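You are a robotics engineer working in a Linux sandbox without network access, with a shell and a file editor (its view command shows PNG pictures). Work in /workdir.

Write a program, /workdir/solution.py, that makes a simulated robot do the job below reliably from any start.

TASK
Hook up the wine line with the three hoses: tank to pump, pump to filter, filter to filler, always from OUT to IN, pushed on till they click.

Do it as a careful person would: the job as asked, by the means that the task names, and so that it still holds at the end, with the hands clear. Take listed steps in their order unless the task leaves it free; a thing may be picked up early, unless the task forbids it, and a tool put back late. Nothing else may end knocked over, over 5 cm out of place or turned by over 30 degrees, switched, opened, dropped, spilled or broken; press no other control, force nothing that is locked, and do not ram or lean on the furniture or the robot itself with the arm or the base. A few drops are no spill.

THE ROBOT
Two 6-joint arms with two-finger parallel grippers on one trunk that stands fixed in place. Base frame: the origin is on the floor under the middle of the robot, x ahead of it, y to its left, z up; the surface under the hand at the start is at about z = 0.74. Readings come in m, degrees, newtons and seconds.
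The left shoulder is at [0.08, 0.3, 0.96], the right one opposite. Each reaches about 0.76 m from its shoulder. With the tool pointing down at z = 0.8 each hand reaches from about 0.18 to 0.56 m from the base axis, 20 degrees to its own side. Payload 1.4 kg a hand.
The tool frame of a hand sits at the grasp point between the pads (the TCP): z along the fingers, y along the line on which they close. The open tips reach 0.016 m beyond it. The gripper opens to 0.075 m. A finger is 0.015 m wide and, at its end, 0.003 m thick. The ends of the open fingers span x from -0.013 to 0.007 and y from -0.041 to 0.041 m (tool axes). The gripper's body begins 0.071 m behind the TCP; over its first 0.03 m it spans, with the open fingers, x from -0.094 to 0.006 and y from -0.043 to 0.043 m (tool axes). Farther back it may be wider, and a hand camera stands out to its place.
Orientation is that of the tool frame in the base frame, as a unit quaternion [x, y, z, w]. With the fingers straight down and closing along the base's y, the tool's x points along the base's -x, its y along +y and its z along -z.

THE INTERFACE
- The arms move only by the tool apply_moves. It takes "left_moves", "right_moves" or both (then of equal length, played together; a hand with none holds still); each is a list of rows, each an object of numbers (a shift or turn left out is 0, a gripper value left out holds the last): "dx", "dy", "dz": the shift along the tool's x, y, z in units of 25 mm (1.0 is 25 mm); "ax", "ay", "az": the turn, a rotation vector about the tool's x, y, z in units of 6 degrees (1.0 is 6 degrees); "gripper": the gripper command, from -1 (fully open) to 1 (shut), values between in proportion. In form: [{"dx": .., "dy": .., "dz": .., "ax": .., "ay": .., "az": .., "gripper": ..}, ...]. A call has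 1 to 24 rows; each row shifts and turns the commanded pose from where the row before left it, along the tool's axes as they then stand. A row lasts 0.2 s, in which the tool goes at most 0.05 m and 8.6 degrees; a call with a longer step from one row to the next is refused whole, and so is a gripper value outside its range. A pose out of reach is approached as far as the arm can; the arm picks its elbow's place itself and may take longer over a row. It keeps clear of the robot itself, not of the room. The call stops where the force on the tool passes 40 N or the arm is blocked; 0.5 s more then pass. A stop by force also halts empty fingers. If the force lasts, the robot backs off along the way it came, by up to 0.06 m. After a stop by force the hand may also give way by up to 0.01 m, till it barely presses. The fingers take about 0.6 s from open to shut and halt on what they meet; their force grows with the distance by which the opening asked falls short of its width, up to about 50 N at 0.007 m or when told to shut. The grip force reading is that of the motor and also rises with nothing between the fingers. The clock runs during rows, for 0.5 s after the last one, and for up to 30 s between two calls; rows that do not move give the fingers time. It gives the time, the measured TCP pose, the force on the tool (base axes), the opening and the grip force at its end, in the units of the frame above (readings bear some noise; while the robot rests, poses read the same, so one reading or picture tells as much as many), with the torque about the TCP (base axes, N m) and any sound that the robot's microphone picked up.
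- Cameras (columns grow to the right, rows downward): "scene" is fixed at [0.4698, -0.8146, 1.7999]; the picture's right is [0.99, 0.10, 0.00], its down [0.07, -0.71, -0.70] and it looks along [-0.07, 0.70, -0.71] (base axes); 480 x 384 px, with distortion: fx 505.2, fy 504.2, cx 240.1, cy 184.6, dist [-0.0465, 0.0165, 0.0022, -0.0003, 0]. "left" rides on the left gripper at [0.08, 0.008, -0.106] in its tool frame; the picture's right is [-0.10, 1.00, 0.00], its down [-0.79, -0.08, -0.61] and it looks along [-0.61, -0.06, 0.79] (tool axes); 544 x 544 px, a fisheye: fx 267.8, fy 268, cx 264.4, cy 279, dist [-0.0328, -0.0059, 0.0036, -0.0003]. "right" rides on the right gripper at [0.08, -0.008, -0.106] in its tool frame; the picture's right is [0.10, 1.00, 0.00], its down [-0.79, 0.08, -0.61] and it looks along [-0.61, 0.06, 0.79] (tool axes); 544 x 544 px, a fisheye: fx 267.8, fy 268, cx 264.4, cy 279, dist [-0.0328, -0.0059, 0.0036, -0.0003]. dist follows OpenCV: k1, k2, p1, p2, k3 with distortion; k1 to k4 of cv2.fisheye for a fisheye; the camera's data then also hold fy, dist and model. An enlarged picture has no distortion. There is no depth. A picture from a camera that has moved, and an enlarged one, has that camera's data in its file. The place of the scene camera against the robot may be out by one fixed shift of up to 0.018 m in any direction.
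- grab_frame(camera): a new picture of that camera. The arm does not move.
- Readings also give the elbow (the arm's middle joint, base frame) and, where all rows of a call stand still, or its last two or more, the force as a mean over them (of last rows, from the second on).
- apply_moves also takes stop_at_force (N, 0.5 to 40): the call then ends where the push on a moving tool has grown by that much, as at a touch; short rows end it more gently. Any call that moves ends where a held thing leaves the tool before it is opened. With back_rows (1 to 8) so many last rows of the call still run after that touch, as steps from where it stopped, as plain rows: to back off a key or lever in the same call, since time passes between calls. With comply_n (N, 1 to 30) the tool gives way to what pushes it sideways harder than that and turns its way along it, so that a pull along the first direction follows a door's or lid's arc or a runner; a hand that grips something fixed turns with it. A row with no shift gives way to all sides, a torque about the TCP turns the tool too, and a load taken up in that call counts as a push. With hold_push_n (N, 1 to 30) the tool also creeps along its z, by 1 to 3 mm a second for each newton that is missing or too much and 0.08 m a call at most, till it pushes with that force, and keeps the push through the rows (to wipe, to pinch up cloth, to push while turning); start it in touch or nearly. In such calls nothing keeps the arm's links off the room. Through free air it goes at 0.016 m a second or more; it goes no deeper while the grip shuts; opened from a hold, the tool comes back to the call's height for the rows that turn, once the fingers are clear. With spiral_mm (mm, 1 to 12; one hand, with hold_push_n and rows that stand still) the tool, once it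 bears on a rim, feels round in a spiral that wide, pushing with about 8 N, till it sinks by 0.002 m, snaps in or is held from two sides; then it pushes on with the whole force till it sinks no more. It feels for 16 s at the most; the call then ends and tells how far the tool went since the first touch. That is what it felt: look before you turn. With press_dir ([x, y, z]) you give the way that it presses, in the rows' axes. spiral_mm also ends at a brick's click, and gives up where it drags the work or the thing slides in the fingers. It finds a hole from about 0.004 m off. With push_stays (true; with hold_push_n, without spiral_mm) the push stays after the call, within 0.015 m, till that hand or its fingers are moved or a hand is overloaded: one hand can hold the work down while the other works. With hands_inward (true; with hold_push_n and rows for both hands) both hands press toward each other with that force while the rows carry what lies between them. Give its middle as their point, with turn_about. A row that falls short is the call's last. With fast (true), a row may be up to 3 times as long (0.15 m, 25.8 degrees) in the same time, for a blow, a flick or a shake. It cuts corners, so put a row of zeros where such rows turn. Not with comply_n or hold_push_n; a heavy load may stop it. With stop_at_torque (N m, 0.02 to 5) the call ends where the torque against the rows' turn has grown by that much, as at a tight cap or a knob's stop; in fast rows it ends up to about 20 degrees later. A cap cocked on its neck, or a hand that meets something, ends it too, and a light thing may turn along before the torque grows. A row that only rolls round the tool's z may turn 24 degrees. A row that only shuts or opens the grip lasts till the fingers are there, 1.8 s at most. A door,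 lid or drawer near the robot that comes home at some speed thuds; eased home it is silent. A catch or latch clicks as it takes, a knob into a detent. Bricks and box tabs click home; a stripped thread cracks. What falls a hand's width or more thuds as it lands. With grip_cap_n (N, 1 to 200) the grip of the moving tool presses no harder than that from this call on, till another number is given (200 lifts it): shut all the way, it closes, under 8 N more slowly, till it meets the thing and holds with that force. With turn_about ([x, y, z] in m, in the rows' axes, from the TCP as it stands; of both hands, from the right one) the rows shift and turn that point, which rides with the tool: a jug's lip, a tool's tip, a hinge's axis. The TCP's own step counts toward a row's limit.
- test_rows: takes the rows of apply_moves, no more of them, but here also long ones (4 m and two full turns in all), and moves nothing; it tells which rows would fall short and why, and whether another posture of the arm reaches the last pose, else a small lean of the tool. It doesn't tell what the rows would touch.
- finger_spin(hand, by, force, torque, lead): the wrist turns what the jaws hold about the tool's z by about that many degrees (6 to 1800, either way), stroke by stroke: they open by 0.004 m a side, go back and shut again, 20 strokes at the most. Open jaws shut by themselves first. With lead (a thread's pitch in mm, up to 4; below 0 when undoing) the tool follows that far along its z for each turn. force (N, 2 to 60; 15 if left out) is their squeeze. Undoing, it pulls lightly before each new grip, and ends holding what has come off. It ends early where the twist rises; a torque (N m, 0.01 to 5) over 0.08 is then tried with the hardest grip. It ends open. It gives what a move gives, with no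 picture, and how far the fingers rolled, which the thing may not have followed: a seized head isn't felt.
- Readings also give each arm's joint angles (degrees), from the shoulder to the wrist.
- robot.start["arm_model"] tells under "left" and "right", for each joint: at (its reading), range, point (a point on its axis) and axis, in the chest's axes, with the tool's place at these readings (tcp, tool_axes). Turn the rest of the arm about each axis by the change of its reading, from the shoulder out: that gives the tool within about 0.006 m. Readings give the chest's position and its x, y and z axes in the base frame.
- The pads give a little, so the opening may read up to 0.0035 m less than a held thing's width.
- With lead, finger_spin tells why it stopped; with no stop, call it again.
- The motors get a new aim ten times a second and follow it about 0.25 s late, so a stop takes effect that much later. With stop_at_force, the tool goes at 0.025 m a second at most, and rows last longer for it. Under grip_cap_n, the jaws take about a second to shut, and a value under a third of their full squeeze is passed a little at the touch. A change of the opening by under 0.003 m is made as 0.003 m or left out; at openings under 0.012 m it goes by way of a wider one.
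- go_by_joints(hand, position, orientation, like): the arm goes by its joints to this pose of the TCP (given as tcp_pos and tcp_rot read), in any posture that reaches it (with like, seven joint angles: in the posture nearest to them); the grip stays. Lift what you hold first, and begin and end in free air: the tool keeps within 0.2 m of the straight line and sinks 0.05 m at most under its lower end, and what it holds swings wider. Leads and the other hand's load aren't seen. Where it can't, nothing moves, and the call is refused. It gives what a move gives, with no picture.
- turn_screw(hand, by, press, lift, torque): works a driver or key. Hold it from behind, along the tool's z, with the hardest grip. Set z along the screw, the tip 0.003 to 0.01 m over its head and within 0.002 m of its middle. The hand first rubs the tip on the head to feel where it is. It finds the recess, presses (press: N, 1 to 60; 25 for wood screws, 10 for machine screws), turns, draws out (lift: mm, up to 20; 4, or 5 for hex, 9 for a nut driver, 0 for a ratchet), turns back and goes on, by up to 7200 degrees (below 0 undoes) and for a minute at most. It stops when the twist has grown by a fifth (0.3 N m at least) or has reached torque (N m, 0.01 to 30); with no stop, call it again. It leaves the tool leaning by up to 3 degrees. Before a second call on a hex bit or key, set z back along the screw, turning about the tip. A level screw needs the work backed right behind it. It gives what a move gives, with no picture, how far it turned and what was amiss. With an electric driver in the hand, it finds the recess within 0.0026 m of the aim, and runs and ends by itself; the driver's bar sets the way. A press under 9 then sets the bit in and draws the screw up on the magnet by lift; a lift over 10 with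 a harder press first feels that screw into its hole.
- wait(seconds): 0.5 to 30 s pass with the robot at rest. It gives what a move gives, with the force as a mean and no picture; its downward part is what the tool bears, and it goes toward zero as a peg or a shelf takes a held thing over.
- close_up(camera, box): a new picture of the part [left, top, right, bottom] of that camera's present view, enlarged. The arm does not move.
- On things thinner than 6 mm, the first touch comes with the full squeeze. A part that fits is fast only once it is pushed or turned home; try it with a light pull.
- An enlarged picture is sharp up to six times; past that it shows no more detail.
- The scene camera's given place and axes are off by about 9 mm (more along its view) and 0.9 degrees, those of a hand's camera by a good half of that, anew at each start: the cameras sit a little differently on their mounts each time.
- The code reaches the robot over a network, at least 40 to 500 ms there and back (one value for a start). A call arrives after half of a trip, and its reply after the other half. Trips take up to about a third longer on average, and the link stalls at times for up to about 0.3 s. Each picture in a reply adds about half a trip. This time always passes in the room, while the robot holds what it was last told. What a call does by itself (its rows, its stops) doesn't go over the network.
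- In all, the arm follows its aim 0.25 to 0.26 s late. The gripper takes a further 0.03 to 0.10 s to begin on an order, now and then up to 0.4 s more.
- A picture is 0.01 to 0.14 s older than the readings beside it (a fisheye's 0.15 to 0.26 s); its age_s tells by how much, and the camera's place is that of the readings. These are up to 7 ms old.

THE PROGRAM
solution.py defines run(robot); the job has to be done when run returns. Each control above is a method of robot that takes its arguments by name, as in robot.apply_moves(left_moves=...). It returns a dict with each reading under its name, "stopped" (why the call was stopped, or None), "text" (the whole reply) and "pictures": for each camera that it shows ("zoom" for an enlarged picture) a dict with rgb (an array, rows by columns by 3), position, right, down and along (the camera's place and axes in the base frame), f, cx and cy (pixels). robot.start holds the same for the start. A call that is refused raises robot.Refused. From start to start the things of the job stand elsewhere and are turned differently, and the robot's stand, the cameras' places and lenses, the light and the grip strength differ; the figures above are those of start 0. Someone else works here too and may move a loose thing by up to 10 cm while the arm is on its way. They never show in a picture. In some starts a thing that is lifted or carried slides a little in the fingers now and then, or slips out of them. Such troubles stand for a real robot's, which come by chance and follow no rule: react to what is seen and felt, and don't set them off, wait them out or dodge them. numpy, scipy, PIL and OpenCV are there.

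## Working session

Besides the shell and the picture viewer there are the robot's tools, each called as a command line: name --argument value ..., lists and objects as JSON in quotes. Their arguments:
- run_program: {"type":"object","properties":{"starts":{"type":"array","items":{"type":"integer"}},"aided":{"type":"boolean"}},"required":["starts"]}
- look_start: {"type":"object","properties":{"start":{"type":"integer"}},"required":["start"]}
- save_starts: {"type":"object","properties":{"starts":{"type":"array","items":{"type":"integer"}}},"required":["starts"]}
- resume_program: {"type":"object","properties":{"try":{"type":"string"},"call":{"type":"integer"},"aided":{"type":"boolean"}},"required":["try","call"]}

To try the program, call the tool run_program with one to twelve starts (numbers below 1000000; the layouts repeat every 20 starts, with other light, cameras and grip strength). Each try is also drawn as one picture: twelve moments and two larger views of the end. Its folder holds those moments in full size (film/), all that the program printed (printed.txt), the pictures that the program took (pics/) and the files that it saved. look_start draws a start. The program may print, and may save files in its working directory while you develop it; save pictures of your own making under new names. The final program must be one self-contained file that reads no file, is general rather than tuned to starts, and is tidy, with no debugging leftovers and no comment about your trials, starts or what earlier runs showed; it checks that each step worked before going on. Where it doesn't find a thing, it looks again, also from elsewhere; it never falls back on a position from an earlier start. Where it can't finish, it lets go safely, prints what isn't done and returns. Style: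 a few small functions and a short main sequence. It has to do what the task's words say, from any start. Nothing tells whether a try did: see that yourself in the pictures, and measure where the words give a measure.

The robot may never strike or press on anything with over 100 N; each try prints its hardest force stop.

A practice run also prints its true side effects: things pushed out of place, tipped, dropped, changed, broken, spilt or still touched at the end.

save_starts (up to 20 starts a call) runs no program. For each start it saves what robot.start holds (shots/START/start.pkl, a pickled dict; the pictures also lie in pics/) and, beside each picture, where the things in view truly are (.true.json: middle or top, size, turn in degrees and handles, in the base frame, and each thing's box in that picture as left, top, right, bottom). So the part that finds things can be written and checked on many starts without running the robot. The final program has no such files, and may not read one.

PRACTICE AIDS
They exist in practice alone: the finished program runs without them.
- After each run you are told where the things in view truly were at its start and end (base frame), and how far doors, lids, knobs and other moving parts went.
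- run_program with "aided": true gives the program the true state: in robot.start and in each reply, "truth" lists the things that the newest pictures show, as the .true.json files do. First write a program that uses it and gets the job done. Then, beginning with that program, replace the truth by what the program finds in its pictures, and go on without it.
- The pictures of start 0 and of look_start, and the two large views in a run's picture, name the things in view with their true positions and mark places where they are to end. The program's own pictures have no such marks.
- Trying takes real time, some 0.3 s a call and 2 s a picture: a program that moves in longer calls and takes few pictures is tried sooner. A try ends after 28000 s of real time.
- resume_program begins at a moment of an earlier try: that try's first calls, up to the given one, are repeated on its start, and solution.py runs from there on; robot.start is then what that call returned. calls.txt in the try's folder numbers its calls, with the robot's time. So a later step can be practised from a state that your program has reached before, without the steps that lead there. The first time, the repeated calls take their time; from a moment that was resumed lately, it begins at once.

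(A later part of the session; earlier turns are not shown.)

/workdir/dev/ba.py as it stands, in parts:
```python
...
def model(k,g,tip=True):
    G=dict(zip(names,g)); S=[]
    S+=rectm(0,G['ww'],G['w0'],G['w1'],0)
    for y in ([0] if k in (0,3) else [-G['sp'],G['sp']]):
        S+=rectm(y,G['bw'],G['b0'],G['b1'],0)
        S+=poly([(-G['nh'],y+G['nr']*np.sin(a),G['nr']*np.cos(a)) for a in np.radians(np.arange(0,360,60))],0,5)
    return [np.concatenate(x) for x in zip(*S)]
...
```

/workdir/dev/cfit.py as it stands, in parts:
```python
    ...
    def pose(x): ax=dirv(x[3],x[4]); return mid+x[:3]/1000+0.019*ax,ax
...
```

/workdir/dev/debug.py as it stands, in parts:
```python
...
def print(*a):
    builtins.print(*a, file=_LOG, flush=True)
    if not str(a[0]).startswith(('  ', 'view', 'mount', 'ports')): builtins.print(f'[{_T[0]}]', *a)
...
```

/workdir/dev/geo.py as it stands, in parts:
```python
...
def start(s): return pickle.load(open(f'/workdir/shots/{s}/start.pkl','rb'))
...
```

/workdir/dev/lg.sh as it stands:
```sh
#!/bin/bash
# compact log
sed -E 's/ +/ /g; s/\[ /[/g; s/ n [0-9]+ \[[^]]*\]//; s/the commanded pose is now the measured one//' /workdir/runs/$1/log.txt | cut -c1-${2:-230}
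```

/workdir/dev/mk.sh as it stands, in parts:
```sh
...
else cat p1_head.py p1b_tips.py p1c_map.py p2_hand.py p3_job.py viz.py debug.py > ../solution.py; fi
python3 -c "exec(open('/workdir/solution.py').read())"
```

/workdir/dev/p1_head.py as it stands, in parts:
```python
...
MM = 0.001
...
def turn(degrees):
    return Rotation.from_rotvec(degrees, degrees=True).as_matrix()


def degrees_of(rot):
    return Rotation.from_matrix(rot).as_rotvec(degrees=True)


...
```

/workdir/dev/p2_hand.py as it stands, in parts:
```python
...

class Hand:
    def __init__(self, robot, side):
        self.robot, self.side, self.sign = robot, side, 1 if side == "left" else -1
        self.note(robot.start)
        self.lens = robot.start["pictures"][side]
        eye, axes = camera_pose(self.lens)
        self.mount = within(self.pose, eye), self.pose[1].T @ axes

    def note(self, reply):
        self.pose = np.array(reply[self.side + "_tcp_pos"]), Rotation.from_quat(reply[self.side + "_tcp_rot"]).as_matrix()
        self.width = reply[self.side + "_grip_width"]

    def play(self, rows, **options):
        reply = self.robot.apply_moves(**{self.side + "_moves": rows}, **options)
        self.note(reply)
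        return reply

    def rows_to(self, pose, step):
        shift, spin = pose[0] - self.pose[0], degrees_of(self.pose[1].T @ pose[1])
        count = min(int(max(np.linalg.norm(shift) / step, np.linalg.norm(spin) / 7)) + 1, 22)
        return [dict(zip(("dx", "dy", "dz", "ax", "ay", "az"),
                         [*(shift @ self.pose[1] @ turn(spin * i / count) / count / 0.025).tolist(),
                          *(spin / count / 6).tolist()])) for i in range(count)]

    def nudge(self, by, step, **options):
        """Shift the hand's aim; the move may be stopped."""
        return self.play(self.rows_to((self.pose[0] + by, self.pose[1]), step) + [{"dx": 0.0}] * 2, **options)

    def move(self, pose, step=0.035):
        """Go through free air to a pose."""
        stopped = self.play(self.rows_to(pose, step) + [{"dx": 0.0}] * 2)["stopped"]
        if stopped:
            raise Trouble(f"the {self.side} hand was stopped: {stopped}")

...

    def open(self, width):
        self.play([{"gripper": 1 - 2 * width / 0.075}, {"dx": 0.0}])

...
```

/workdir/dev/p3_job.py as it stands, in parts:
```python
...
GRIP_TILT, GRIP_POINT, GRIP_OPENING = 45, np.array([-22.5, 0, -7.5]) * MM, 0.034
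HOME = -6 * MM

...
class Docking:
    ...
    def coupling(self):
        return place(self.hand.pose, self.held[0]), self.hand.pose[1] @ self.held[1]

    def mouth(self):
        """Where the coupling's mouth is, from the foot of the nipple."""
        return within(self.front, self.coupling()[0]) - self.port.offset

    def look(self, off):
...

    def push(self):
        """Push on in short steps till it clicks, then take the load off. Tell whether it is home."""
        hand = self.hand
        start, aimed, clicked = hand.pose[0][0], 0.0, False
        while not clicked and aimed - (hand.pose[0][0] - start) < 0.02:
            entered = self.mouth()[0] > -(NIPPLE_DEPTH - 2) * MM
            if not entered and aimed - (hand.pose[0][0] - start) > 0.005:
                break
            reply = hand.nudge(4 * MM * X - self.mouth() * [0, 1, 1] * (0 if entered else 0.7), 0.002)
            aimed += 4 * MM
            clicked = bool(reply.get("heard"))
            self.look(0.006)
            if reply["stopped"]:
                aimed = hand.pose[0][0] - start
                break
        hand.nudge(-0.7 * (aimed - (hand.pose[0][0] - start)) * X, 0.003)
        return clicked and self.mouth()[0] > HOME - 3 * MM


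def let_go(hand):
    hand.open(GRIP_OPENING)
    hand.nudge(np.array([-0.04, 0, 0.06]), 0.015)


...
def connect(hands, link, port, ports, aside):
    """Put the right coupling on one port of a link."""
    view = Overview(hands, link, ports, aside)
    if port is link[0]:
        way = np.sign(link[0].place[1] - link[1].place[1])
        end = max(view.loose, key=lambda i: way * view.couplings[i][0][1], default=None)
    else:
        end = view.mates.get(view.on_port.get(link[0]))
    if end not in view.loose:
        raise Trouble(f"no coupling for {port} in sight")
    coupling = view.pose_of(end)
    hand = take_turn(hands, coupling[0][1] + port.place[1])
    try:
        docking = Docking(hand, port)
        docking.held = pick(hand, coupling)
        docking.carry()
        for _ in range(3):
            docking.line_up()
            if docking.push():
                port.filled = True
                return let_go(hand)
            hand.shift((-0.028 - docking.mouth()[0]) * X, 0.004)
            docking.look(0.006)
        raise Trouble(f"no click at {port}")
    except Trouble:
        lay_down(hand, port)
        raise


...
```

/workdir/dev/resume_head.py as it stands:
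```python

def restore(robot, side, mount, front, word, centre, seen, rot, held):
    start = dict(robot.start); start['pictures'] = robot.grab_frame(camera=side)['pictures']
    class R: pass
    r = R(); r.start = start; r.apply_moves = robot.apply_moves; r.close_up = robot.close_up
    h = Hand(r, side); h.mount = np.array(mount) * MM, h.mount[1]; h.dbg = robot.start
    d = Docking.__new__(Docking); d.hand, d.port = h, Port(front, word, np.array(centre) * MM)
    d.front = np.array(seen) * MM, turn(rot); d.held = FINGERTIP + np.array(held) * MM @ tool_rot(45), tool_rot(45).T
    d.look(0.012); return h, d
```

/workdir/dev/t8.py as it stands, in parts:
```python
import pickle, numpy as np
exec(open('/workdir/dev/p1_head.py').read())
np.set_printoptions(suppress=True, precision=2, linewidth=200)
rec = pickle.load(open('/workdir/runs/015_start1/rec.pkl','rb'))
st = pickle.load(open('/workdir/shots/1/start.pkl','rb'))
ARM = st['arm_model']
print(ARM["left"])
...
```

View /workdir/view/t.png

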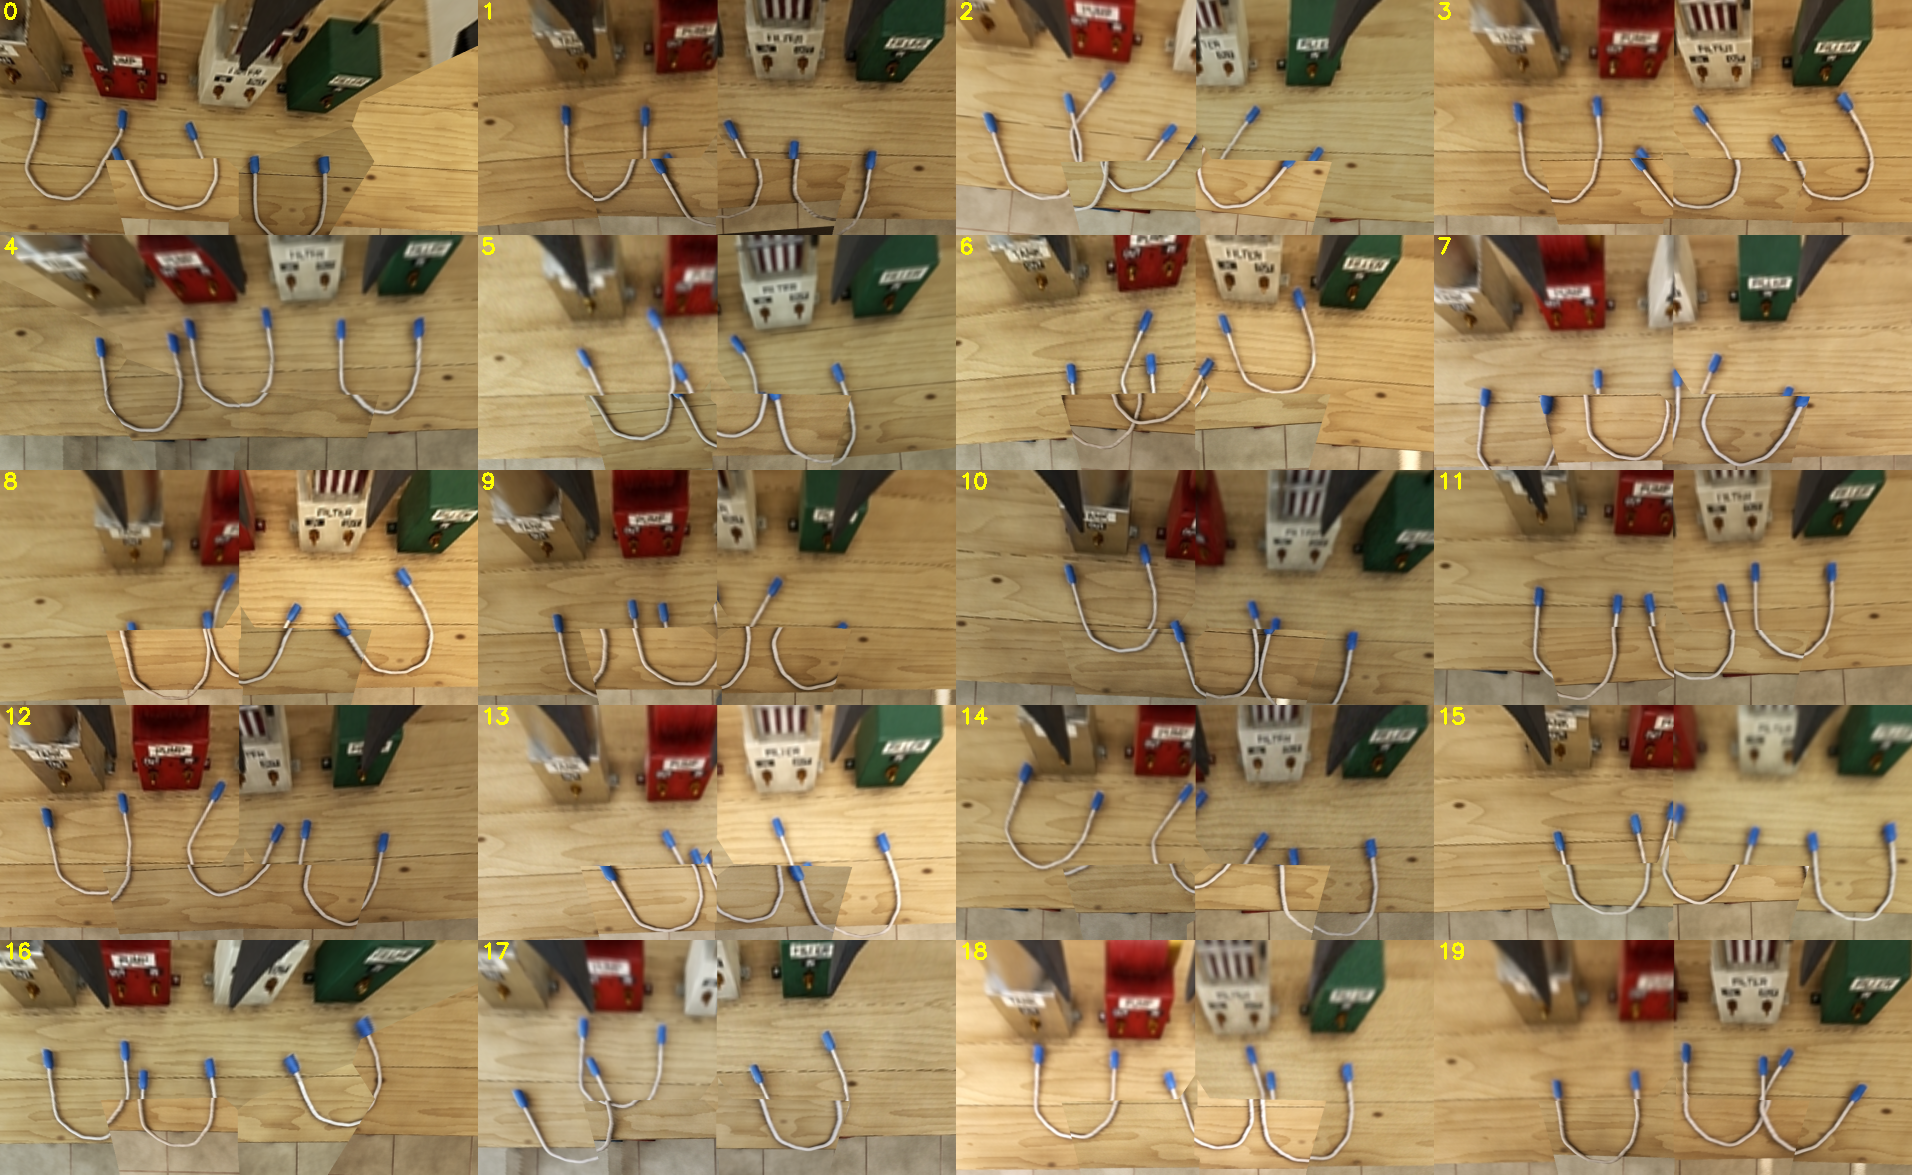

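```bash
cd /workdir; grep -n " 25[0-5]\.[0-9] s" runs/012_start1/calls.txt; cat > dev/exp5.py <<'E'

def fk(m, q):
    origin, rot, joints = np.array([0, 0, 0.96]), np.eye(3), []
    for at, now, p, a in zip(m['at'], q, m['point'], m['axis']):
        axis, pivot = rot @ a, origin + rot @ p
        joints.append((pivot, axis)); spin = turn(axis * (now - at))
        origin, rot = pivot + spin @ (origin - pivot), spin @ rot
    return (origin + rot @ m['tcp'], rot @ np.array(m['tool_axes']).T), joints
def _run(robot):
    h, d = restore(robot, 'left', [83.8, 7, -111], ('TANK', ('OUT',)), 'OUT', [512, 263, 790], [514, 275, 803], [-1.6, -3.9, 4.7], [20.1, 0.3, 6.7])
    m = ARM['left']
    r = h.nudge(-0.011 * X, 0.003); q = np.array(r['left_joint angles']); lag = np.zeros(7); rec = [(lag.copy(), r)]
    print('fk', fk(m, q)[0], h.pose)
    def go(new):
        nonlocal lag
        a, b = fk(m, q + lag)[0], fk(m, q + new)[0]; keep = h.pose; h.pose = a
        rows = h.rows_to(b, 0.004); r = h.play(rows + [{'dx': 0.0}] * 3); lag = new; rec.append((lag.copy(), r))
        print(lag, r['left_mean force'], r['left_moment'], np.array(r['left_joint angles']) - q, r['stopped'], r.get('heard'))
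    (tcp, _), joints = fk(m, q)
    tx = np.array([np.cross(a, tcp - p)[0] for p, a in joints]); K = np.array([80, 120, 1, 120, 20, 10, 10.])
    base = np.degrees(tx / K)
    for f in (3, 6, 9, 12, 15): go(base * f)
    for j, amp in ((0, 2), (1, 1.2), (3, 0.8), (4, 2), (5, 5), (6, 3)):
        for s in (0.5, 1, 0, -0.5, -1, 0): go(base * 15 + np.eye(7)[j] * amp * s)
    for f in (18, 21, 15, 9, 3): go(base * f)
    pickle.dump(rec, open('rec.pkl', 'wb'))
E
python3 - <<'E'
import pickle
A=pickle.load(open('/workdir/shots/1/start.pkl','rb'))['arm_model']
s=''.join(open('/workdir/dev/'+f).read() for f in 'p1_head.py p1b_tips.py p1c_map.py p2_hand.py p3_job.py viz.py debug.py resume_head.py'.split())
open('/workdir/solution.py','w').write(s+'\nARM='+repr(A)+'\n'+open('/workdir/dev/exp5.py').read())
E
```

```text
198:198 250.6 s apply_moves
199:199 250.8 s close_up
200:200 252.8 s apply_moves
201:201 253.0 s close_up
202:202 254.7 s apply_moves
```

resume_program --try "runs/012_start1" --call 200 --aided true

```text
start 1: the program ran to its end; ended at 342 s after 49 calls; force stops 2, the hardest at 42 N; side effects: wl hose0 a is still touched; picture: runs/016_start1/film.png
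truly, at the start (base frame, m): wine hose middle [0.315, 0.252, 0.745]; hose coupling middle [0.433, 0.326, 0.749], turned -95.0 degrees; hose coupling middle [0.418, 0.157, 0.749], turned -95.0 degrees; wine hose middle [0.257, -0.017, 0.744]; hose coupling middle [0.319, 0.109, 0.749], turned -64.0 degrees; hose coupling middle [0.395, -0.043, 0.749], turned -64.0 degrees; wine hose middle [0.236, -0.248, 0.744]; hose coupling middle [0.355, -0.176, 0.749], turned -96.0 degrees; hose coupling middle [0.338, -0.344, 0.749], turned -96.0 degrees
truly, at the end (base frame, m): wine hose middle [0.345, 0.217, 0.757]; hose coupling middle [0.485, 0.27, 0.79], turned -90.0 degrees; hose coupling middle [0.422, 0.151, 0.749], turned -76.0 degrees; wine hose middle [0.257, -0.017, 0.744]; hose coupling middle [0.319, 0.109, 0.749], turned -64.0 degrees; hose coupling middle [0.395, -0.043, 0.749], turned -64.0 degrees; wine hose middle [0.236, -0.248, 0.744]; hose coupling middle [0.355, -0.176, 0.749], turned -96.0 degrees; hose coupling middle [0.338, -0.344, 0.749], turned -96.0 degrees
-0.04, 0.36, -0.01] [-0.3 -0.4  0.  -2.2  3.8 -0.3  0.7] None None
[309.4] [-0.3 -1.1  0.  -2.8 -8.1  0.7  0.3] [-1.74, -0.44, -13.72] [-0.07, 0.21, 0.02] [-0.4 -0.4  0.  -2.4  4.1 -0.4  0.7] None None
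[311.1] [-0.3 -1.1  0.  -2.8 -8.1  3.2  0.3] [-2.81, -1.93, -14.89] [-0.05, 0.1, -0.08] [-0.3 -0.4  0.  -2.4  4.1  0.3  0.9] None None
[312.8] [-0.3 -1.1  0.  -2.8 -8.1  5.7  0.3] [-4.08, -2.46, -14.35] [-0.15, 0.06, -0.22] [-0.2 -0.4  0.  -2.4  4.1  0.7  0.9] None None
[314.9] [-0.3 -1.1  0.  -2.8 -8.1  0.7  0.3] [-1.99, -0.64, -12.0] [-0.03, 0.22, 0.06] [-0.3 -0.4  0.  -2.4  4.1 -0.1  0.9] None None
[316.6] [-0.3 -1.1  0.  -2.8 -8.1 -1.8  0.3] [-0.33, -0.68, -10.33] [0.01, 0.3, 0.11] [-0.3 -0.4  0.  -2.3  3.9 -0.9  0.5] None None
[318.3] [-0.3 -1.1  0.  -2.8 -8.1 -4.3  0.3] [1.18, 1.36, -11.96] [0.08, 0.28, 0.18] [-0.4 -0.4  0.  -2.2  3.8 -1.6  0.3] None None
[320.4] [-0.3 -1.1  0.  -2.8 -8.1  0.7  0.3] [-5.85, 0.85, -14.46] [-0.04, -0.09, -0.05] [-0.4 -0.4  0.  -2.4  4.  -0.5  0.4] None None
[321.9] [-0.3 -1.1  0.  -2.8 -8.1  0.7  1.8] [-3.23, 0.17, -12.69] [0.01, 0.08, -0.12] [-0.3 -0.4  0.  -2.3  4.  -0.2  1.2] None None
[323.4] [-0.3 -1.1  0.  -2.8 -8.1  0.7  3.3] [-2.01, 0.71, -11.19] [0.03, 0.14, -0.16] [-0.2 -0.4  0.  -2.3  4.  -0.1  2.1] None None
[324.9] [-0.3 -1.1  0.  -2.8 -8.1  0.7  0.3] [-3.28, -0.23, -11.18] [-0.06, 0.19, 0.09] [-0.3 -0.4  0.  -2.4  4.1 -0.1  1.2] None None
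[326.4] [-0.3 -1.1  0.  -2.8 -8.1  0.7 -1.2] [-4.36, -0.03, -10.7] [-0.1, 0.19, 0.06] [-0.2 -0.4  0.  -2.4  4.1 -0.2  0. ] None None
[327.9] [-0.3 -1.1  0.  -2.8 -8.1  0.7 -2.7] [-5.41, 0.09, -10.74] [-0.08, 0.11, 0.04] [-0.3 -0.4  0.  -2.4  4.1 -0.5 -1.4] None None
[329.4] [-0.3 -1.1  0.  -2.8 -8.1  0.7  0.3] [0.29, -0.07, -13.12] [0.0, 0.23, -0.05] [-0.2 -0.4  0.  -2.4  4.1 -0.3  0. ] None None
[331.5] [-0.4 -1.3  0.  -3.4 -9.7  0.8  0.4] [-5.15, 0.21, -13.59] [-0.01, 0.13, -0.06] [-0.4 -0.4  0.  -2.7  4.6 -0.3  0.3] None None
[333.6] [ -0.5  -1.5   0.   -4.  -11.3   0.9   0.5] [-8.65, 0.93, -14.77] [-0.05, 0.02, -0.03] [-0.3 -0.5  0.  -3.1  5.1 -0.3  0.4] None None
[336.4] [-0.3 -1.1  0.  -2.8 -8.1  0.7  0.3] [0.3, -1.55, -10.81] [0.06, 0.34, 0.06] [-0.4 -0.4  0.  -2.5  4.4 -0.3  0.4] None None
[339.1] [-0.2 -0.7  0.  -1.7 -4.8  0.4  0.2] [-0.64, 0.41, -7.33] [0.0, 0.17, -0.02] [-0.1 -0.3  0.  -1.6  2.9 -0.3  0.5] None None
[341.8] [-0.1 -0.2  0.  -0.6 -1.6  0.1  0.1] [2.55, 0.02, -4.27] [0.02, 0.09, 0.02] [-0.2 -0.2  0.  -0.8  1.6 -0.5  0.5] None None
[341.8] real 126
```

```bash
cd /workdir; dev/lg.sh 016_start1 | head -14; cat > dev/t10.py <<'E'
import pickle, numpy as np, sys
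exec(open('/workdir/dev/p1_head.py').read()+open('/workdir/dev/exp5.py').read())
np.set_printoptions(suppress=True, precision=2, linewidth=200)
rec = pickle.load(open(f'/workdir/runs/{sys.argv[1]}/rec.pkl','rb'))
m = pickle.load(open('/workdir/shots/1/start.pkl','rb'))['arm_model']['left']
q0=np.array(rec[0][1]['left_joint angles']); A=[];B=[]
for lag, r in rec:
    q=np.array(r['left_joint angles']); (tcp,_),joints=fk(m,q)
    J=np.array([np.r_[np.cross(a,tcp-p),a] for p,a in joints])
    W=np.r_[r['left_mean force'],r['left_moment']]
    A.append(q0+lag-q);B.append(-J@W)
    print(np.delete(A[-1],2),np.delete(B[-1],2),W[:3])
A=np.radians(A);B=np.array(B)
for i in (0,1,3,4,5,6):
    k=np.polyfit(A[:,i],B[:,i],1); print(i,k,np.std(B[:,i]).round(3),np.std(B[:,i]-np.polyval(k,A[:,i])).round(3))
E
python3 dev/t10.py 016_start1
```

```text
 dock t=0.0 mouth [-7.3 0.1 0.5] rot [-0. 1. 0.3] held [19.9 0.2 6.8] [0. -0. -0.2] 0.84 F [-18.8 0.9 17.9]
fk (array([0.5, 0.3, 0.8]), array([[-0.6, -0.1, 0.8],
 [-0.1, 1. , 0. ],
 [-0.8, -0. , -0.6]])) (array([0.5, 0.3, 0.8]), array([[-0.6, -0.1, 0.8],
 [-0.1, 1. , 0. ],
 [-0.8, -0. , -0.6]]))
[-0.1 -0.2 0. -0.6 -1.6 0.1 0.1] [1.42, 0.17, -6.62] [-0.03, -0.06, -0.07] [0.1 -0.1 0. -0.6 1.1 -0.1 0.1] None None
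[-0.1 -0.4 0. -1.1 -3.2 0.3 0.1] [3.71, 0.18, -9.51] [0.02, -0.01, -0.05] [0.1 -0.2 0. -1. 1.7 -0.1 0.1] None None
[-0.2 -0.7 0. -1.7 -4.8 0.4 0.2] [1.09, -0.47, -9.89] [0.05, 0.07, 0.02] [-0.1 -0.3 0. -1.3 2.3 -0.1 0.1] None None
[-0.3 -0.9 0. -2.3 -6.5 0.5 0.3] [-0.13, -0.18, -12.08] [-0.01, 0.07, 0.04] [-0.2 -0.3 0. -1.8 3.1 -0.1 0.3] None None
[-0.3 -1.1 0. -2.8 -8.1 0.7 0.3] [-3.52, -0.67, -17.06] [0.01, -0.03, 0.0] [-0.3 -0.4 0. -2.3 3.9 -0.1 0.3] None None
[0.7 -1.1 0. -2.8 -8.1 0.7 0.3] [3.85, 1.67, -15.84] [-0.05, 0.37, 0.02] [0.5 -0.4 0. -2.2 3.9 0.7 0.4] None None
[1.7 -1.1 0. -2.8 -8.1 0.7 0.3] [-1.31, 4.83, -15.39] [-0.1, 0.07, 0.07] [1.4 -0.3 0. -2.4 4. 2.3 0.4] None None
[-0.3 -1.1 0. -2.8 -8.1 0.7 0.3] [1.96, -1.77, -13.13] [0.07, 0.29, 0.06] [-0.2 -0.4 0. -2.3 4. 0.1 0.3] None None
[0. 0. 0. 0. 0. 0.] [-0.18 -1.01  1.42  0.54  0.1  -0.03] [ 7.73 -1.13 -5.22]
[-0.17 -0.12  0.03 -2.71  0.23 -0.04] [ 0.05 -2.37 -1.36 -0.68  0.09  0.03] [ 1.42  0.17 -6.62]
[-0.24 -0.24 -0.13 -4.93  0.36  0.03] [ 0.15 -3.24 -1.39 -0.75  0.05  0.06] [ 3.71  0.18 -9.51]
[-0.11 -0.36 -0.4  -7.14  0.49  0.09] [-0.14 -3.87 -2.59 -1.36  0.12  0.02] [ 1.09 -0.47 -9.89]
[-0.08 -0.57 -0.46 -9.55  0.62 -0.04] [-0.04 -4.93 -3.75 -1.91  0.12 -0.02] [ -0.13  -0.18 -12.08]
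[ -0.05  -0.69  -0.53 -11.96   0.76   0.02] [-0.39 -7.35 -6.48 -3.19  0.29  0.02] [ -3.52  -0.67 -17.06]
[  0.15  -0.69  -0.63 -11.96  -0.04  -0.08] [ 0.86 -6.18 -3.71 -2.04 -0.09  0.05] [  3.85   1.67 -15.84]
[  0.25  -0.79  -0.43 -12.06  -1.64  -0.08] [ 2.05 -6.53 -5.46 -2.73 -0.56  0.11] [ -1.31   4.83 -15.39]
[ -0.15  -0.69  -0.53 -12.06   0.56   0.02] [-0.62 -5.26 -3.42 -1.85  0.34 -0.04] [  1.96  -1.77 -13.13]
[ -0.25  -0.69  -0.53 -12.06   2.16  -0.28] [-1.56 -6.46 -6.   -2.98  0.62 -0.03] [ -4.4   -3.44 -14.47]
[ -0.35  -0.69  -0.53 -12.06   3.86  -0.38] [-2.62 -5.97 -5.25 -2.64  1.05 -0.14] [ -3.12  -5.93 -13.66]
[ -0.15  -0.69  -0.53 -12.06   1.06  -0.68] [ 0.04 -6.03 -4.57 -2.38  0.18 -0.  ] [  0.06   0.13 -14.47]
[ -0.05  -0.19  -0.63 -11.76   1.06  -0.58] [-0.05 -4.76 -5.68 -2.79  0.14 -0.02] [-7.5   0.46 -9.08]
[  0.05   0.11  -0.63 -11.66   1.06  -0.58] [ 0.04 -1.31 -5.54 -2.69 -0.08  0.05] [-16.12   1.24   2.88]
[ -0.05  -0.69  -0.63 -11.76   0.86  -0.48] [-0.11 -6.45 -6.15 -3.01  0.21  0.01] [ -4.72   0.16 -14.46]
[ -0.15  -1.09  -0.53 -11.96   0.86  -0.48] [ 0.11 -8.96 -6.3  -3.13  0.17 -0.08] [  1.59  -0.09 -22.83]
[  0.05  -1.59  -0.53 -12.06   0.96  -0.48] [ -0.15 -11.    -6.12  -3.08   0.3   -0.04] [  7.73  -1.13 -30.07]
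[ -0.05  -0.69  -0.63 -11.86   0.96  -0.48] [ 0.03 -6.7  -5.48 -2.77  0.14 -0.01] [ -1.51   0.09 -15.83]
[  0.05  -0.69  -0.63 -11.16   0.96  -0.48] [-0.19 -5.8  -4.74 -2.41  0.18 -0.02] [ -1.35  -0.45 -13.75]
[  0.05  -0.69  -0.23 -11.16   0.96  -0.48] [-0.2  -5.68 -3.27 -1.81  0.2  -0.04] [  3.72  -0.93 -14.83]
[  0.05  -0.69  -0.63 -11.86   1.06  -0.48] [-0.05 -6.24 -5.57 -2.86  0.14  0.01] [ -2.99   0.01 -13.91]
[  0.05  -0.69  -0.73 -12.36   1.06  -0.48] [ 0.06 -6.9  -7.2  -3.53  0.15 -0.02] [ -7.18   0.66 -14.58]
[  0.05  -0.69  -0.73 -13.06   1.06  -0.48] [-0.2  -6.81 -7.81 -3.8   0.19  0.02] [ -9.66   0.25 -13.5 ]
[ -0.05  -0.69  -0.33 -12.46   1.06  -0.48] [-0.03 -5.82 -4.89 -2.47  0.21 -0.04] [ -1.74   0.09 -13.54]
[  0.05  -0.69  -0.53 -11.06   1.06  -0.48] [-0.27 -4.77 -3.9  -2.05  0.19 -0.02] [ -1.02  -0.69 -10.94]
[  0.05  -0.69  -0.53 -10.16   1.06  -0.48] [-0.3  -5.05 -3.29 -1.73  0.28 -0.02] [  1.88  -0.81 -12.83]
[  0.05  -0.69  -0.53 -12.06   1.06  -0.48] [-0.07 -6.36 -5.87 -2.91  0.14 -0.02] [ -3.89  -0.02 -14.33]
[  0.05  -0.69  -0.53 -12.96   1.06  -0.38] [-0.08 -6.4  -6.11 -3.05  0.12 -0.02] [ -4.62  -0.04 -14.08]
[ -0.05  -0.69  -0.63 -13.86   0.96  -0.38] [-0.13 -5.28 -4.65 -2.48  0.2   0.02] [ -2.14  -0.13 -11.46]
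[  0.05  -0.69  -0.43 -12.16   1.06  -0.38] [-0.22 -5.98 -5.01 -2.58  0.25 -0.04] [ -1.74  -0.44 -13.72]
[ -0.05  -0.69  -0.43 -12.16   2.86  -0.58] [-0.98 -6.47 -5.61 -2.82  0.58 -0.02] [ -2.81  -1.93 -14.89]
[ -0.15  -0.69  -0.43 -12.16   4.96  -0.58] [-1.38 -6.38 -5.87 -2.92  0.85 -0.03] [ -4.08  -2.46 -14.35]
[ -0.05  -0.69  -0.43 -12.16   0.76  -0.58] [-0.27 -5.33 -4.6  -2.38  0.22 -0.05] [ -1.99  -0.64 -12.  ]
[ -0.05  -0.69  -0.53 -11.96  -0.94  -0.18] [-0.19 -4.5  -3.52 -1.9   0.13 -0.06] [ -0.33  -0.68 -10.33]
[  0.05  -0.69  -0.63 -11.86  -2.74   0.02] [ 0.79 -4.94 -3.49 -1.89 -0.33  0.03] [  1.18   1.36 -11.96]
[  0.05  -0.69  -0.43 -12.06   1.16  -0.08] [ 0.12 -6.61 -6.6  -3.21  0.08  0.09] [ -5.85   0.85 -14.46]
[ -0.05  -0.69  -0.53 -12.06   0.86   0.62] [-0.15 -5.67 -5.18 -2.61  0.2   0.14] [ -3.23   0.17 -12.69]
[ -0.15  -0.69  -0.53 -12.06   0.76   1.22] [ 0.07 -4.95 -4.34 -2.22  0.1   0.21] [ -2.01   0.71 -11.19]
[ -0.05  -0.69  -0.43 -12.16   0.76  -0.88] [-0.11 -5.17 -4.84 -2.48  0.15 -0.07] [ -3.28  -0.23 -11.18]
[ -0.15  -0.69  -0.43 -12.16   0.86  -1.18] [-0.09 -5.13 -5.12 -2.61  0.17 -0.07] [ -4.36  -0.03 -10.7 ]
[ -0.05  -0.69  -0.43 -12.16   1.16  -1.28] [-0.09 -5.23 -5.47 -2.75  0.16 -0.05] [ -5.41   0.09 -10.74]
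[ -0.15  -0.69  -0.43 -12.16   0.96   0.32] [-0.07 -5.46 -4.08 -2.14  0.18  0.06] [  0.29  -0.07 -13.12]
[ -0.02  -0.91  -0.69 -14.28   1.09   0.09] [-0.13 -6.37 -6.26 -3.15  0.19  0.09] [ -5.15   0.21 -13.59]
[ -0.19  -1.03  -0.86 -16.39   1.22   0.05] [ 0.09 -7.27 -7.92 -3.9   0.1   0.09] [ -8.65   0.93 -14.77]
[  0.05  -0.69  -0.33 -12.46   0.96  -0.08] [-0.58 -4.62 -3.43 -1.87  0.29 -0.03] [  0.3   -1.55 -10.81]
[-0.11 -0.36 -0.1  -7.74  0.69 -0.31] [ 0.13 -3.21 -2.64 -1.41  0.03  0.05] [-0.64  0.41 -7.33]
[ 0.13 -0.02  0.23 -3.21  0.63 -0.44] [ 0.11 -1.41 -0.36 -0.26 -0.01  0.01] [ 2.55  0.02 -4.27]
0 [192.05  -0.02] 0.624 0.499
1 [333.69  -1.77] 1.761 0.705
3 [401.7  -1.4] 1.815 1.122
4 [14.65  0.47] 0.858 0.413
5 [10.9   0.01] 0.241 0.118
6 [6.11 0.03] 0.061 0.043
```

```bash
cd /workdir; grep "dock t=2[45]" runs/012_start1/log.txt | sed -E 's/ +/ /g; s/\[ /[/g'; python3 - <<'E'
import pickle
print(pickle.load(open('/workdir/runs/016_start1/rec.pkl','rb'))[5][1]['text'])
E
```

```text
 dock t=241.9 mouth [-20.4 -0.4 0.6] rot [-0.1 -0.3 0.2] held [19.9 -0. 6.6] [-0. 0.2 -0.3] n 312 [-0.4 -0. 0.2] 0.86 F [-3.5 -0.2 1.5]
 dock t=244.1 mouth [-16.8 0.1 0.5] rot [-0.1 -0.6 0.3] held [20.4 0.2 6.7] [-0. -0.2 -0.2] n 320 [-0.4 0. 0.4] 0.85 F [-7.9 0.6 5.6]
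 dock t=246.3 mouth [-15.1 0.1 0.5] rot [-0.2 0. 0.3] held [19.8 0.2 6.6] [-0. 0.2 -0.2] n 305 [-0.3 -0. 0.3] 0.83 F [-8.4 -0.2 6.8]
 dock t=248.5 mouth [-12.8 0.1 0.6] rot [-0.1 0.3 0.3] held [20. 0.1 7. ] [-0. -0. -0.3] n 312 [-0.3 -0.1 0.2] 0.83 F [-14.4 1.1 12.2]
 dock t=250.6 mouth [-11. 0.1 0.5] rot [-0. 0.7 0.3] held [20.1 0.5 6.7] [-0. -0.1 -0.1] n 304 [-0.2 0. 0.1] 0.86 F [-19. -0.3 17.5]
 dock t=252.8 mouth [-7. 0.1 0.4] rot [-0.1 0.9 0.3] held [19.9 0.2 6.8] [-0. -0.1 -0.3] n 287 [-0.2 -0.1 0.3] 0.83 F [-18.8 1.1 17.8]
clock: 266.3
left_tcp_pos: [0.4814, 0.2687, 0.8109]
left_tcp_rot: [-0.05, 0.91, 0.002, 0.412]
left_ft_force: [-3.8, -1.4, -17.3]
left_mean force: [-3.52, -0.67, -17.06]
left_moment: [0.01, -0.03, 0.0]
left_grip_width: 0.0172
left_finger_force: 59.9
left_joint angles: [6.1, 22.3, 0.0, 134.4, -25.0, 97.2, 9.2]
left_elbow: [0.1791, 0.2869, 1.2039]
right_tcp_pos: [0.3308, -0.4202, 0.9607]
right_tcp_rot: [0.002, 0.964, -0.001, 0.265]
right_ft_force: [-0.4, 0.5, -0.1]
right_mean force: [-0.05, -0.05, 0.4]
right_moment: [-0.01, -0.02, -0.01]
right_grip_width: 0.0749
right_finger_force: 0.0
right_joint angles: [-28.2, -11.2, 0.0, 121.2, 42.3, 76.3, -24.5]
right_elbow: [0.032, -0.2849, 1.219]
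left joints allow a turn about the tool's z of: [130.0, -110.0]
chest position: [0.0003, -0.0, 0.96]
chest axes: [[1.0, 0.0, -0.0002], [0.0, 1.0, -0.0001], [0.0002, 0.0001, 1.0]]
stops so far: 2, the hardest at 42 N
```

```bash
cd /workdir/dev; python3 - <<'E'
s=open('p2_hand.py').read()
s=s.replace('''class Hand:
    def __init__(self, robot, side):
        self.robot, self.side, self.sign = robot, side, 1 if side == "left" else -1
        self.note(robot.start)
''','''STILL = {"dx": 0.0}
STIFFNESS = np.array([200, 400, 1, 400, 15, 11, 6])  # of the joints, roughly, in N m per radian


def rows_between(start, end, step):
    shift, spin = end[0] - start[0], degrees_of(start[1].T @ end[1])
    count = min(int(max(np.linalg.norm(shift) / step, np.linalg.norm(spin) / 7)) + 1, 21)
    return [dict(zip(("dx", "dy", "dz", "ax", "ay", "az"),
                     [*(shift @ start[1] @ turn(spin * i / count) / count / 0.025).tolist(),
                      *(spin / count / 6).tolist()])) for i in range(count)]


class Hand:
    def __init__(self, robot, side):
        self.robot, self.side, self.sign = robot, side, 1 if side == "left" else -1
        self.model = robot.start["arm_model"][side]
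        self.note(robot.start)
''')
s=s.replace('''        self.width = reply[self.side + "_grip_width"]
''','''        self.width, self.angles = reply[self.side + "_grip_width"], np.array(reply[self.side + "_joint angles"])
        self.force = np.array(reply.get(self.side + "_mean force", reply[self.side + "_ft_force"]))
''')
a=s.index('    def rows_to'); b=s.index('    def nudge')
s=s[:a]+s[b:]
s=s.replace('self.rows_to((self.pose[0] + by, self.pose[1]), step) + [{"dx": 0.0}] * 2','rows_between(self.pose, (self.pose[0] + by, self.pose[1]), step) + [STILL] * 2')
s=s.replace('self.rows_to(pose, step) + [{"dx": 0.0}] * 2','rows_between(self.pose, pose, step) + [STILL] * 2')
s=s.replace('{"dx": 0.0}])','STILL])')
s=s.replace('''    def open(self, width):''','''    def arm_at(self, angles):
        """The tool's pose at these joint angles, and each joint's axis and a point on it, from the chest."""
        origin, rot, joints = np.zeros(3), np.eye(3), []
        for angle, at, point, axis in zip(angles, self.model["at"], self.model["point"], self.model["axis"]):
            axis, pivot = rot @ axis, origin + rot @ point
            joints.append((axis, pivot))
            spin = turn(axis * (angle - at))
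            origin, rot = pivot + spin @ (origin - pivot), spin @ rot
        return (origin + rot @ self.model["tcp"], rot @ np.transpose(self.model["tool_axes"])), joints

    def lead(self, point, force, spin):
        """How far the soft joints' aims must change to push harder at a point, and to turn about it."""
        (tcp, _), joints = self.arm_at(self.angles)
        levers = np.array([[*np.cross(axis, tcp + point - self.pose[0] - pivot), *axis] for axis, pivot in joints])
        return np.degrees(levers[:, :3] @ force / STIFFNESS) + np.linalg.pinv(levers.T, 0.01) @ [0, 0, 0, *spin]

    def aim_joints(self, before, after):
        return self.play(rows_between(self.arm_at(before)[0], self.arm_at(after)[0], 0.006) + [STILL] * 3)

    def open(self, width):''')
open('p2_hand.py','w').write(s)

s=open('p3_job.py').read()
a=s.index('    def push(self)'); b=s.index('def let_go')
s=s[:a]+'''    def enter(self):
        """Feel for the nipple; tell whether the coupling has slid onto it."""
        self.hand.play([STILL] * 4, hold_push_n=8, spiral_mm=3, press_dir=(X @ self.hand.pose[1]).tolist())
        self.look(0.006)
        return self.mouth()[0] > ENTERED and np.linalg.norm(self.mouth()[1:]) < 3 * MM

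    def push(self):
        """Push ever harder along the nipple till it clicks, then take the load off. Tell whether it is home."""
        hand, aim = self.hand, self.hand.angles
        for _ in range(30):
            if self.mouth()[0] > HOME or np.linalg.norm(hand.force) > 33:
                break
            at, rot = self.coupling()
            more = 3 * X + (hand.force - 1.5 * Z) * [0, 0.6, 0.6]
            before, aim = aim, aim + hand.lead(at, self.front[1] @ more, 0.4 * degrees_of(self.front[1] @ rot.T))
            if hand.aim_joints(before, aim)["stopped"]:
                aim = hand.angles
            self.look(0.004)
        for _ in range(2):
            before, aim = aim, hand.angles
            hand.aim_joints(before, aim)
        self.look(0.004)
        return self.mouth()[0] > HOME


'''+s[b:]
s=s.replace('HOME = -6 * MM','ENTERED, HOME = -17 * MM, -8.5 * MM')
s=s.replace('if docking.push():','if docking.enter() and docking.push():')
open('p3_job.py','w').write(s)
s=open('resume_head.py').read()
s=s.replace("    class R: pass","    start['arm_model'] = ARM\n    class R: pass")
open('resume_head.py','w').write(s)
E
cat > mkexp.py <<'E'
import pickle,sys
A=pickle.load(open('/workdir/shots/1/start.pkl','rb'))['arm_model']
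s=''.join(open('/workdir/dev/'+f).read() for f in 'p1_head.py p1b_tips.py p1c_map.py p2_hand.py p3_job.py viz.py debug.py resume_head.py'.split())
open('/workdir/solution.py','w').write(s+'\nARM='+repr(A)+'\n'+open('/workdir/dev/'+sys.argv[1]).read())
E
cat > exp6.py <<'E'
def _run(robot):
    h, d = restore(robot, 'left', [83.8, 7, -111], ('TANK', ('OUT',)), 'OUT', [512, 263, 790], [514, 275, 803], [-1.6, -3.9, 4.7], [20.1, 0.3, 6.7])
    print(d.enter()); print(d.push()); let_go(h)
E
python3 mkexp.py exp6.py; cat p2_hand.py | sed -n 1,50p
```

```text
# ---------------------------------------------------------------- the hands

STILL = {"dx": 0.0}
STIFFNESS = np.array([200, 400, 1, 400, 15, 11, 6])  # of the joints, roughly, in N m per radian


def rows_between(start, end, step):
    shift, spin = end[0] - start[0], degrees_of(start[1].T @ end[1])
    count = min(int(max(np.linalg.norm(shift) / step, np.linalg.norm(spin) / 7)) + 1, 21)
    return [dict(zip(("dx", "dy", "dz", "ax", "ay", "az"),
                     [*(shift @ start[1] @ turn(spin * i / count) / count / 0.025).tolist(),
                      *(spin / count / 6).tolist()])) for i in range(count)]


class Hand:
    def __init__(self, robot, side):
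        self.robot, self.side, self.sign = robot, side, 1 if side == "left" else -1
        self.model = robot.start["arm_model"][side]
        self.note(robot.start)
        self.lens = robot.start["pictures"][side]
        eye, axes = camera_pose(self.lens)
        self.mount = within(self.pose, eye), self.pose[1].T @ axes

    def note(self, reply):
        self.pose = np.array(reply[self.side + "_tcp_pos"]), Rotation.from_quat(reply[self.side + "_tcp_rot"]).as_matrix()
        self.width, self.angles = reply[self.side + "_grip_width"], np.array(reply[self.side + "_joint angles"])
        self.force = np.array(reply.get(self.side + "_mean force", reply[self.side + "_ft_force"]))

    def play(self, rows, **options):
        reply = self.robot.apply_moves(**{self.side + "_moves": rows}, **options)
        self.note(reply)
        return reply

    def nudge(self, by, step, **options):
        """Shift the hand's aim; the move may be stopped."""
        return self.play(rows_between(self.pose, (self.pose[0] + by, self.pose[1]), step) + [STILL] * 2, **options)

    def move(self, pose, step=0.035):
        """Go through free air to a pose."""
        stopped = self.play(rows_between(self.pose, pose, step) + [STILL] * 2)["stopped"]
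        if stopped:
            raise Trouble(f"the {self.side} hand was stopped: {stopped}")

    def shift(self, by, step=0.02):
        self.move((self.pose[0] + by, self.pose[1]), step)

    def arm_at(self, angles):
        """The tool's pose at these joint angles, and each joint's axis and a point on it, from the chest."""
```

resume_program --try "runs/012_start1" --call 158

```text
start 1: the program ran to its end; ended at 253 s after 33 calls; force stops 2, the hardest at 42 N; side effects: none; picture: runs/017_start1/film.png
truly, at the start (base frame, m): wine hose middle [0.315, 0.252, 0.745]; hose coupling middle [0.433, 0.326, 0.749], turned -95.0 degrees; hose coupling middle [0.418, 0.157, 0.749], turned -95.0 degrees; wine hose middle [0.257, -0.017, 0.744]; hose coupling middle [0.319, 0.109, 0.749], turned -64.0 degrees; hose coupling middle [0.395, -0.043, 0.749], turned -64.0 degrees; wine hose middle [0.236, -0.248, 0.744]; hose coupling middle [0.355, -0.176, 0.749], turned -96.0 degrees; hose coupling middle [0.338, -0.344, 0.749], turned -96.0 degrees
truly, at the end (base frame, m): wine hose middle [0.346, 0.216, 0.757]; hose coupling middle [0.484, 0.27, 0.79], turned -90.0 degrees; hose coupling middle [0.426, 0.139, 0.749], turned -85.0 degrees; wine hose middle [0.257, -0.017, 0.744]; hose coupling middle [0.319, 0.109, 0.749], turned -64.0 degrees; hose coupling middle [0.395, -0.043, 0.749], turned -64.0 degrees; wine hose middle [0.236, -0.248, 0.744]; hose coupling middle [0.355, -0.176, 0.749], turned -96.0 degrees; hose coupling middle [0.338, -0.344, 0.749], turned -96.0 degrees
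[214.2] True
[249.1] True
[253.2] real 64
```

```bash
cd /workdir; dev/lg.sh 017_start1
```

```text
 dock t=0.0 mouth [-24.7 -0.2 0. ] rot [0. -0.3 0.1] held [20.3 0.3 6.8] [0. 0.3 -0.1] 0.86 F [-3.6 -0.1 1.7]
 ! t=214.2 left stopped=stopped in row 4 (left hand): it sank and bears again, or is held from two sides;  heard=None F=[-3.4, -1.3, 3.1]
 dock t=214.2 mouth [-13.1 0.1 0.6] rot [0.8 3.6 0. ] held [19.8 0.2 6.7] [0. 0.6 -0.2] 0.79 F [-9. -0. 4.5]
True
 dock t=216.8 mouth [-12.8 0.1 0.6] rot [0.4 1.8 0.1] held [20. 0.1 6.4] [0. 0.6 -0.3] 0.83 F [-3.2 -0.8 2.4]
 dock t=219.4 mouth [-12.5 0. 0.5] rot [0.3 0.8 0.1] held [20.2 0.2 6.4] [0. 0.4 -0.2] 0.86 F [-6.7 -0.7 0.9]
 dock t=221.7 mouth [-12.5 0.1 0.5] rot [0.1 0.5 0.1] held [19.7 0.2 6.6] [0. 0.6 -0.2] 0.86 F [-10.4 -0.6 6.1]
 dock t=224.4 mouth [-12.2 0. 0.5] rot [0.1 -0.2 0.1] held [19.9 0.2 6.7] [0. 0.5 -0.3] 0.86 F [-13.1 0.4 -1.3]
 dock t=226.8 mouth [-12. 0.1 0.5] rot [-0.1 -0.2 0.2] held [19.8 0. 6.5] [0. 0.6 -0.3] 0.86 F [-12.4 -0.1 -0.4]
 dock t=229.0 mouth [-11.3 0. 0.5] rot [-0.2 -0.4 0.1] held [20. 0.2 6.6] [0. 0.4 -0.3] 0.87 F [-18.4 0.1 1.1]
 dock t=231.5 mouth [-11. 0. 0.4] rot [-0.2 -0.7 0.2] held [20.2 -0.1 6.7] [0. 0.2 -0.4] 0.86 F [-19. -0.3 -0.8]
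 dock t=233.8 mouth [-10.2 0. 0.4] rot [-0.2 -0.7 0.2] held [20.5 -0. 6.4] [0. 0.3 -0.3] 0.86 F [-24.8 -0.7 -2.2]
 dock t=236.0 mouth [-9.7 0. 0.4] rot [-0.3 -0.4 0.1] held [20. 0.1 6.5] [0. 0.6 -0.3] 0.84 F [-22.8 -0.6 -4.5]
 dock t=238.1 mouth [-8.7 0. 0.4] rot [-0.3 -0.8 0.2] held [20.7 0.2 6.5] [0. 0.1 -0.2] 0.82 F [-23. 1.1 -4. ]
 dock t=240.2 mouth [-8.9 0. 0.4] rot [-0.3 0.1 0.2] held [19.9 0.3 6.5] [0. 0.7 -0.2] 0.84 F [-23.3 -1.3 -3.5]
 ! t=242.3 left stopped=None heard=snap F=[-15.5, -0.1, -1.8]
 dock t=242.3 mouth [-7.5 0.1 0.5] rot [-0.3 -0.2 0.1] held [19.9 0.2 6.5] [0. 0.7 -0.2] 0.85 F [-16. -0.4 -1.8]
 dock t=249.1 mouth [-8. 0.1 0.6] rot [-0.7 1. -0.1] held [20.1 0.2 6.6] [0. 0.6 -0.2] 0.87 F [-1.6 -0.3 2.6]
True
real 64
```

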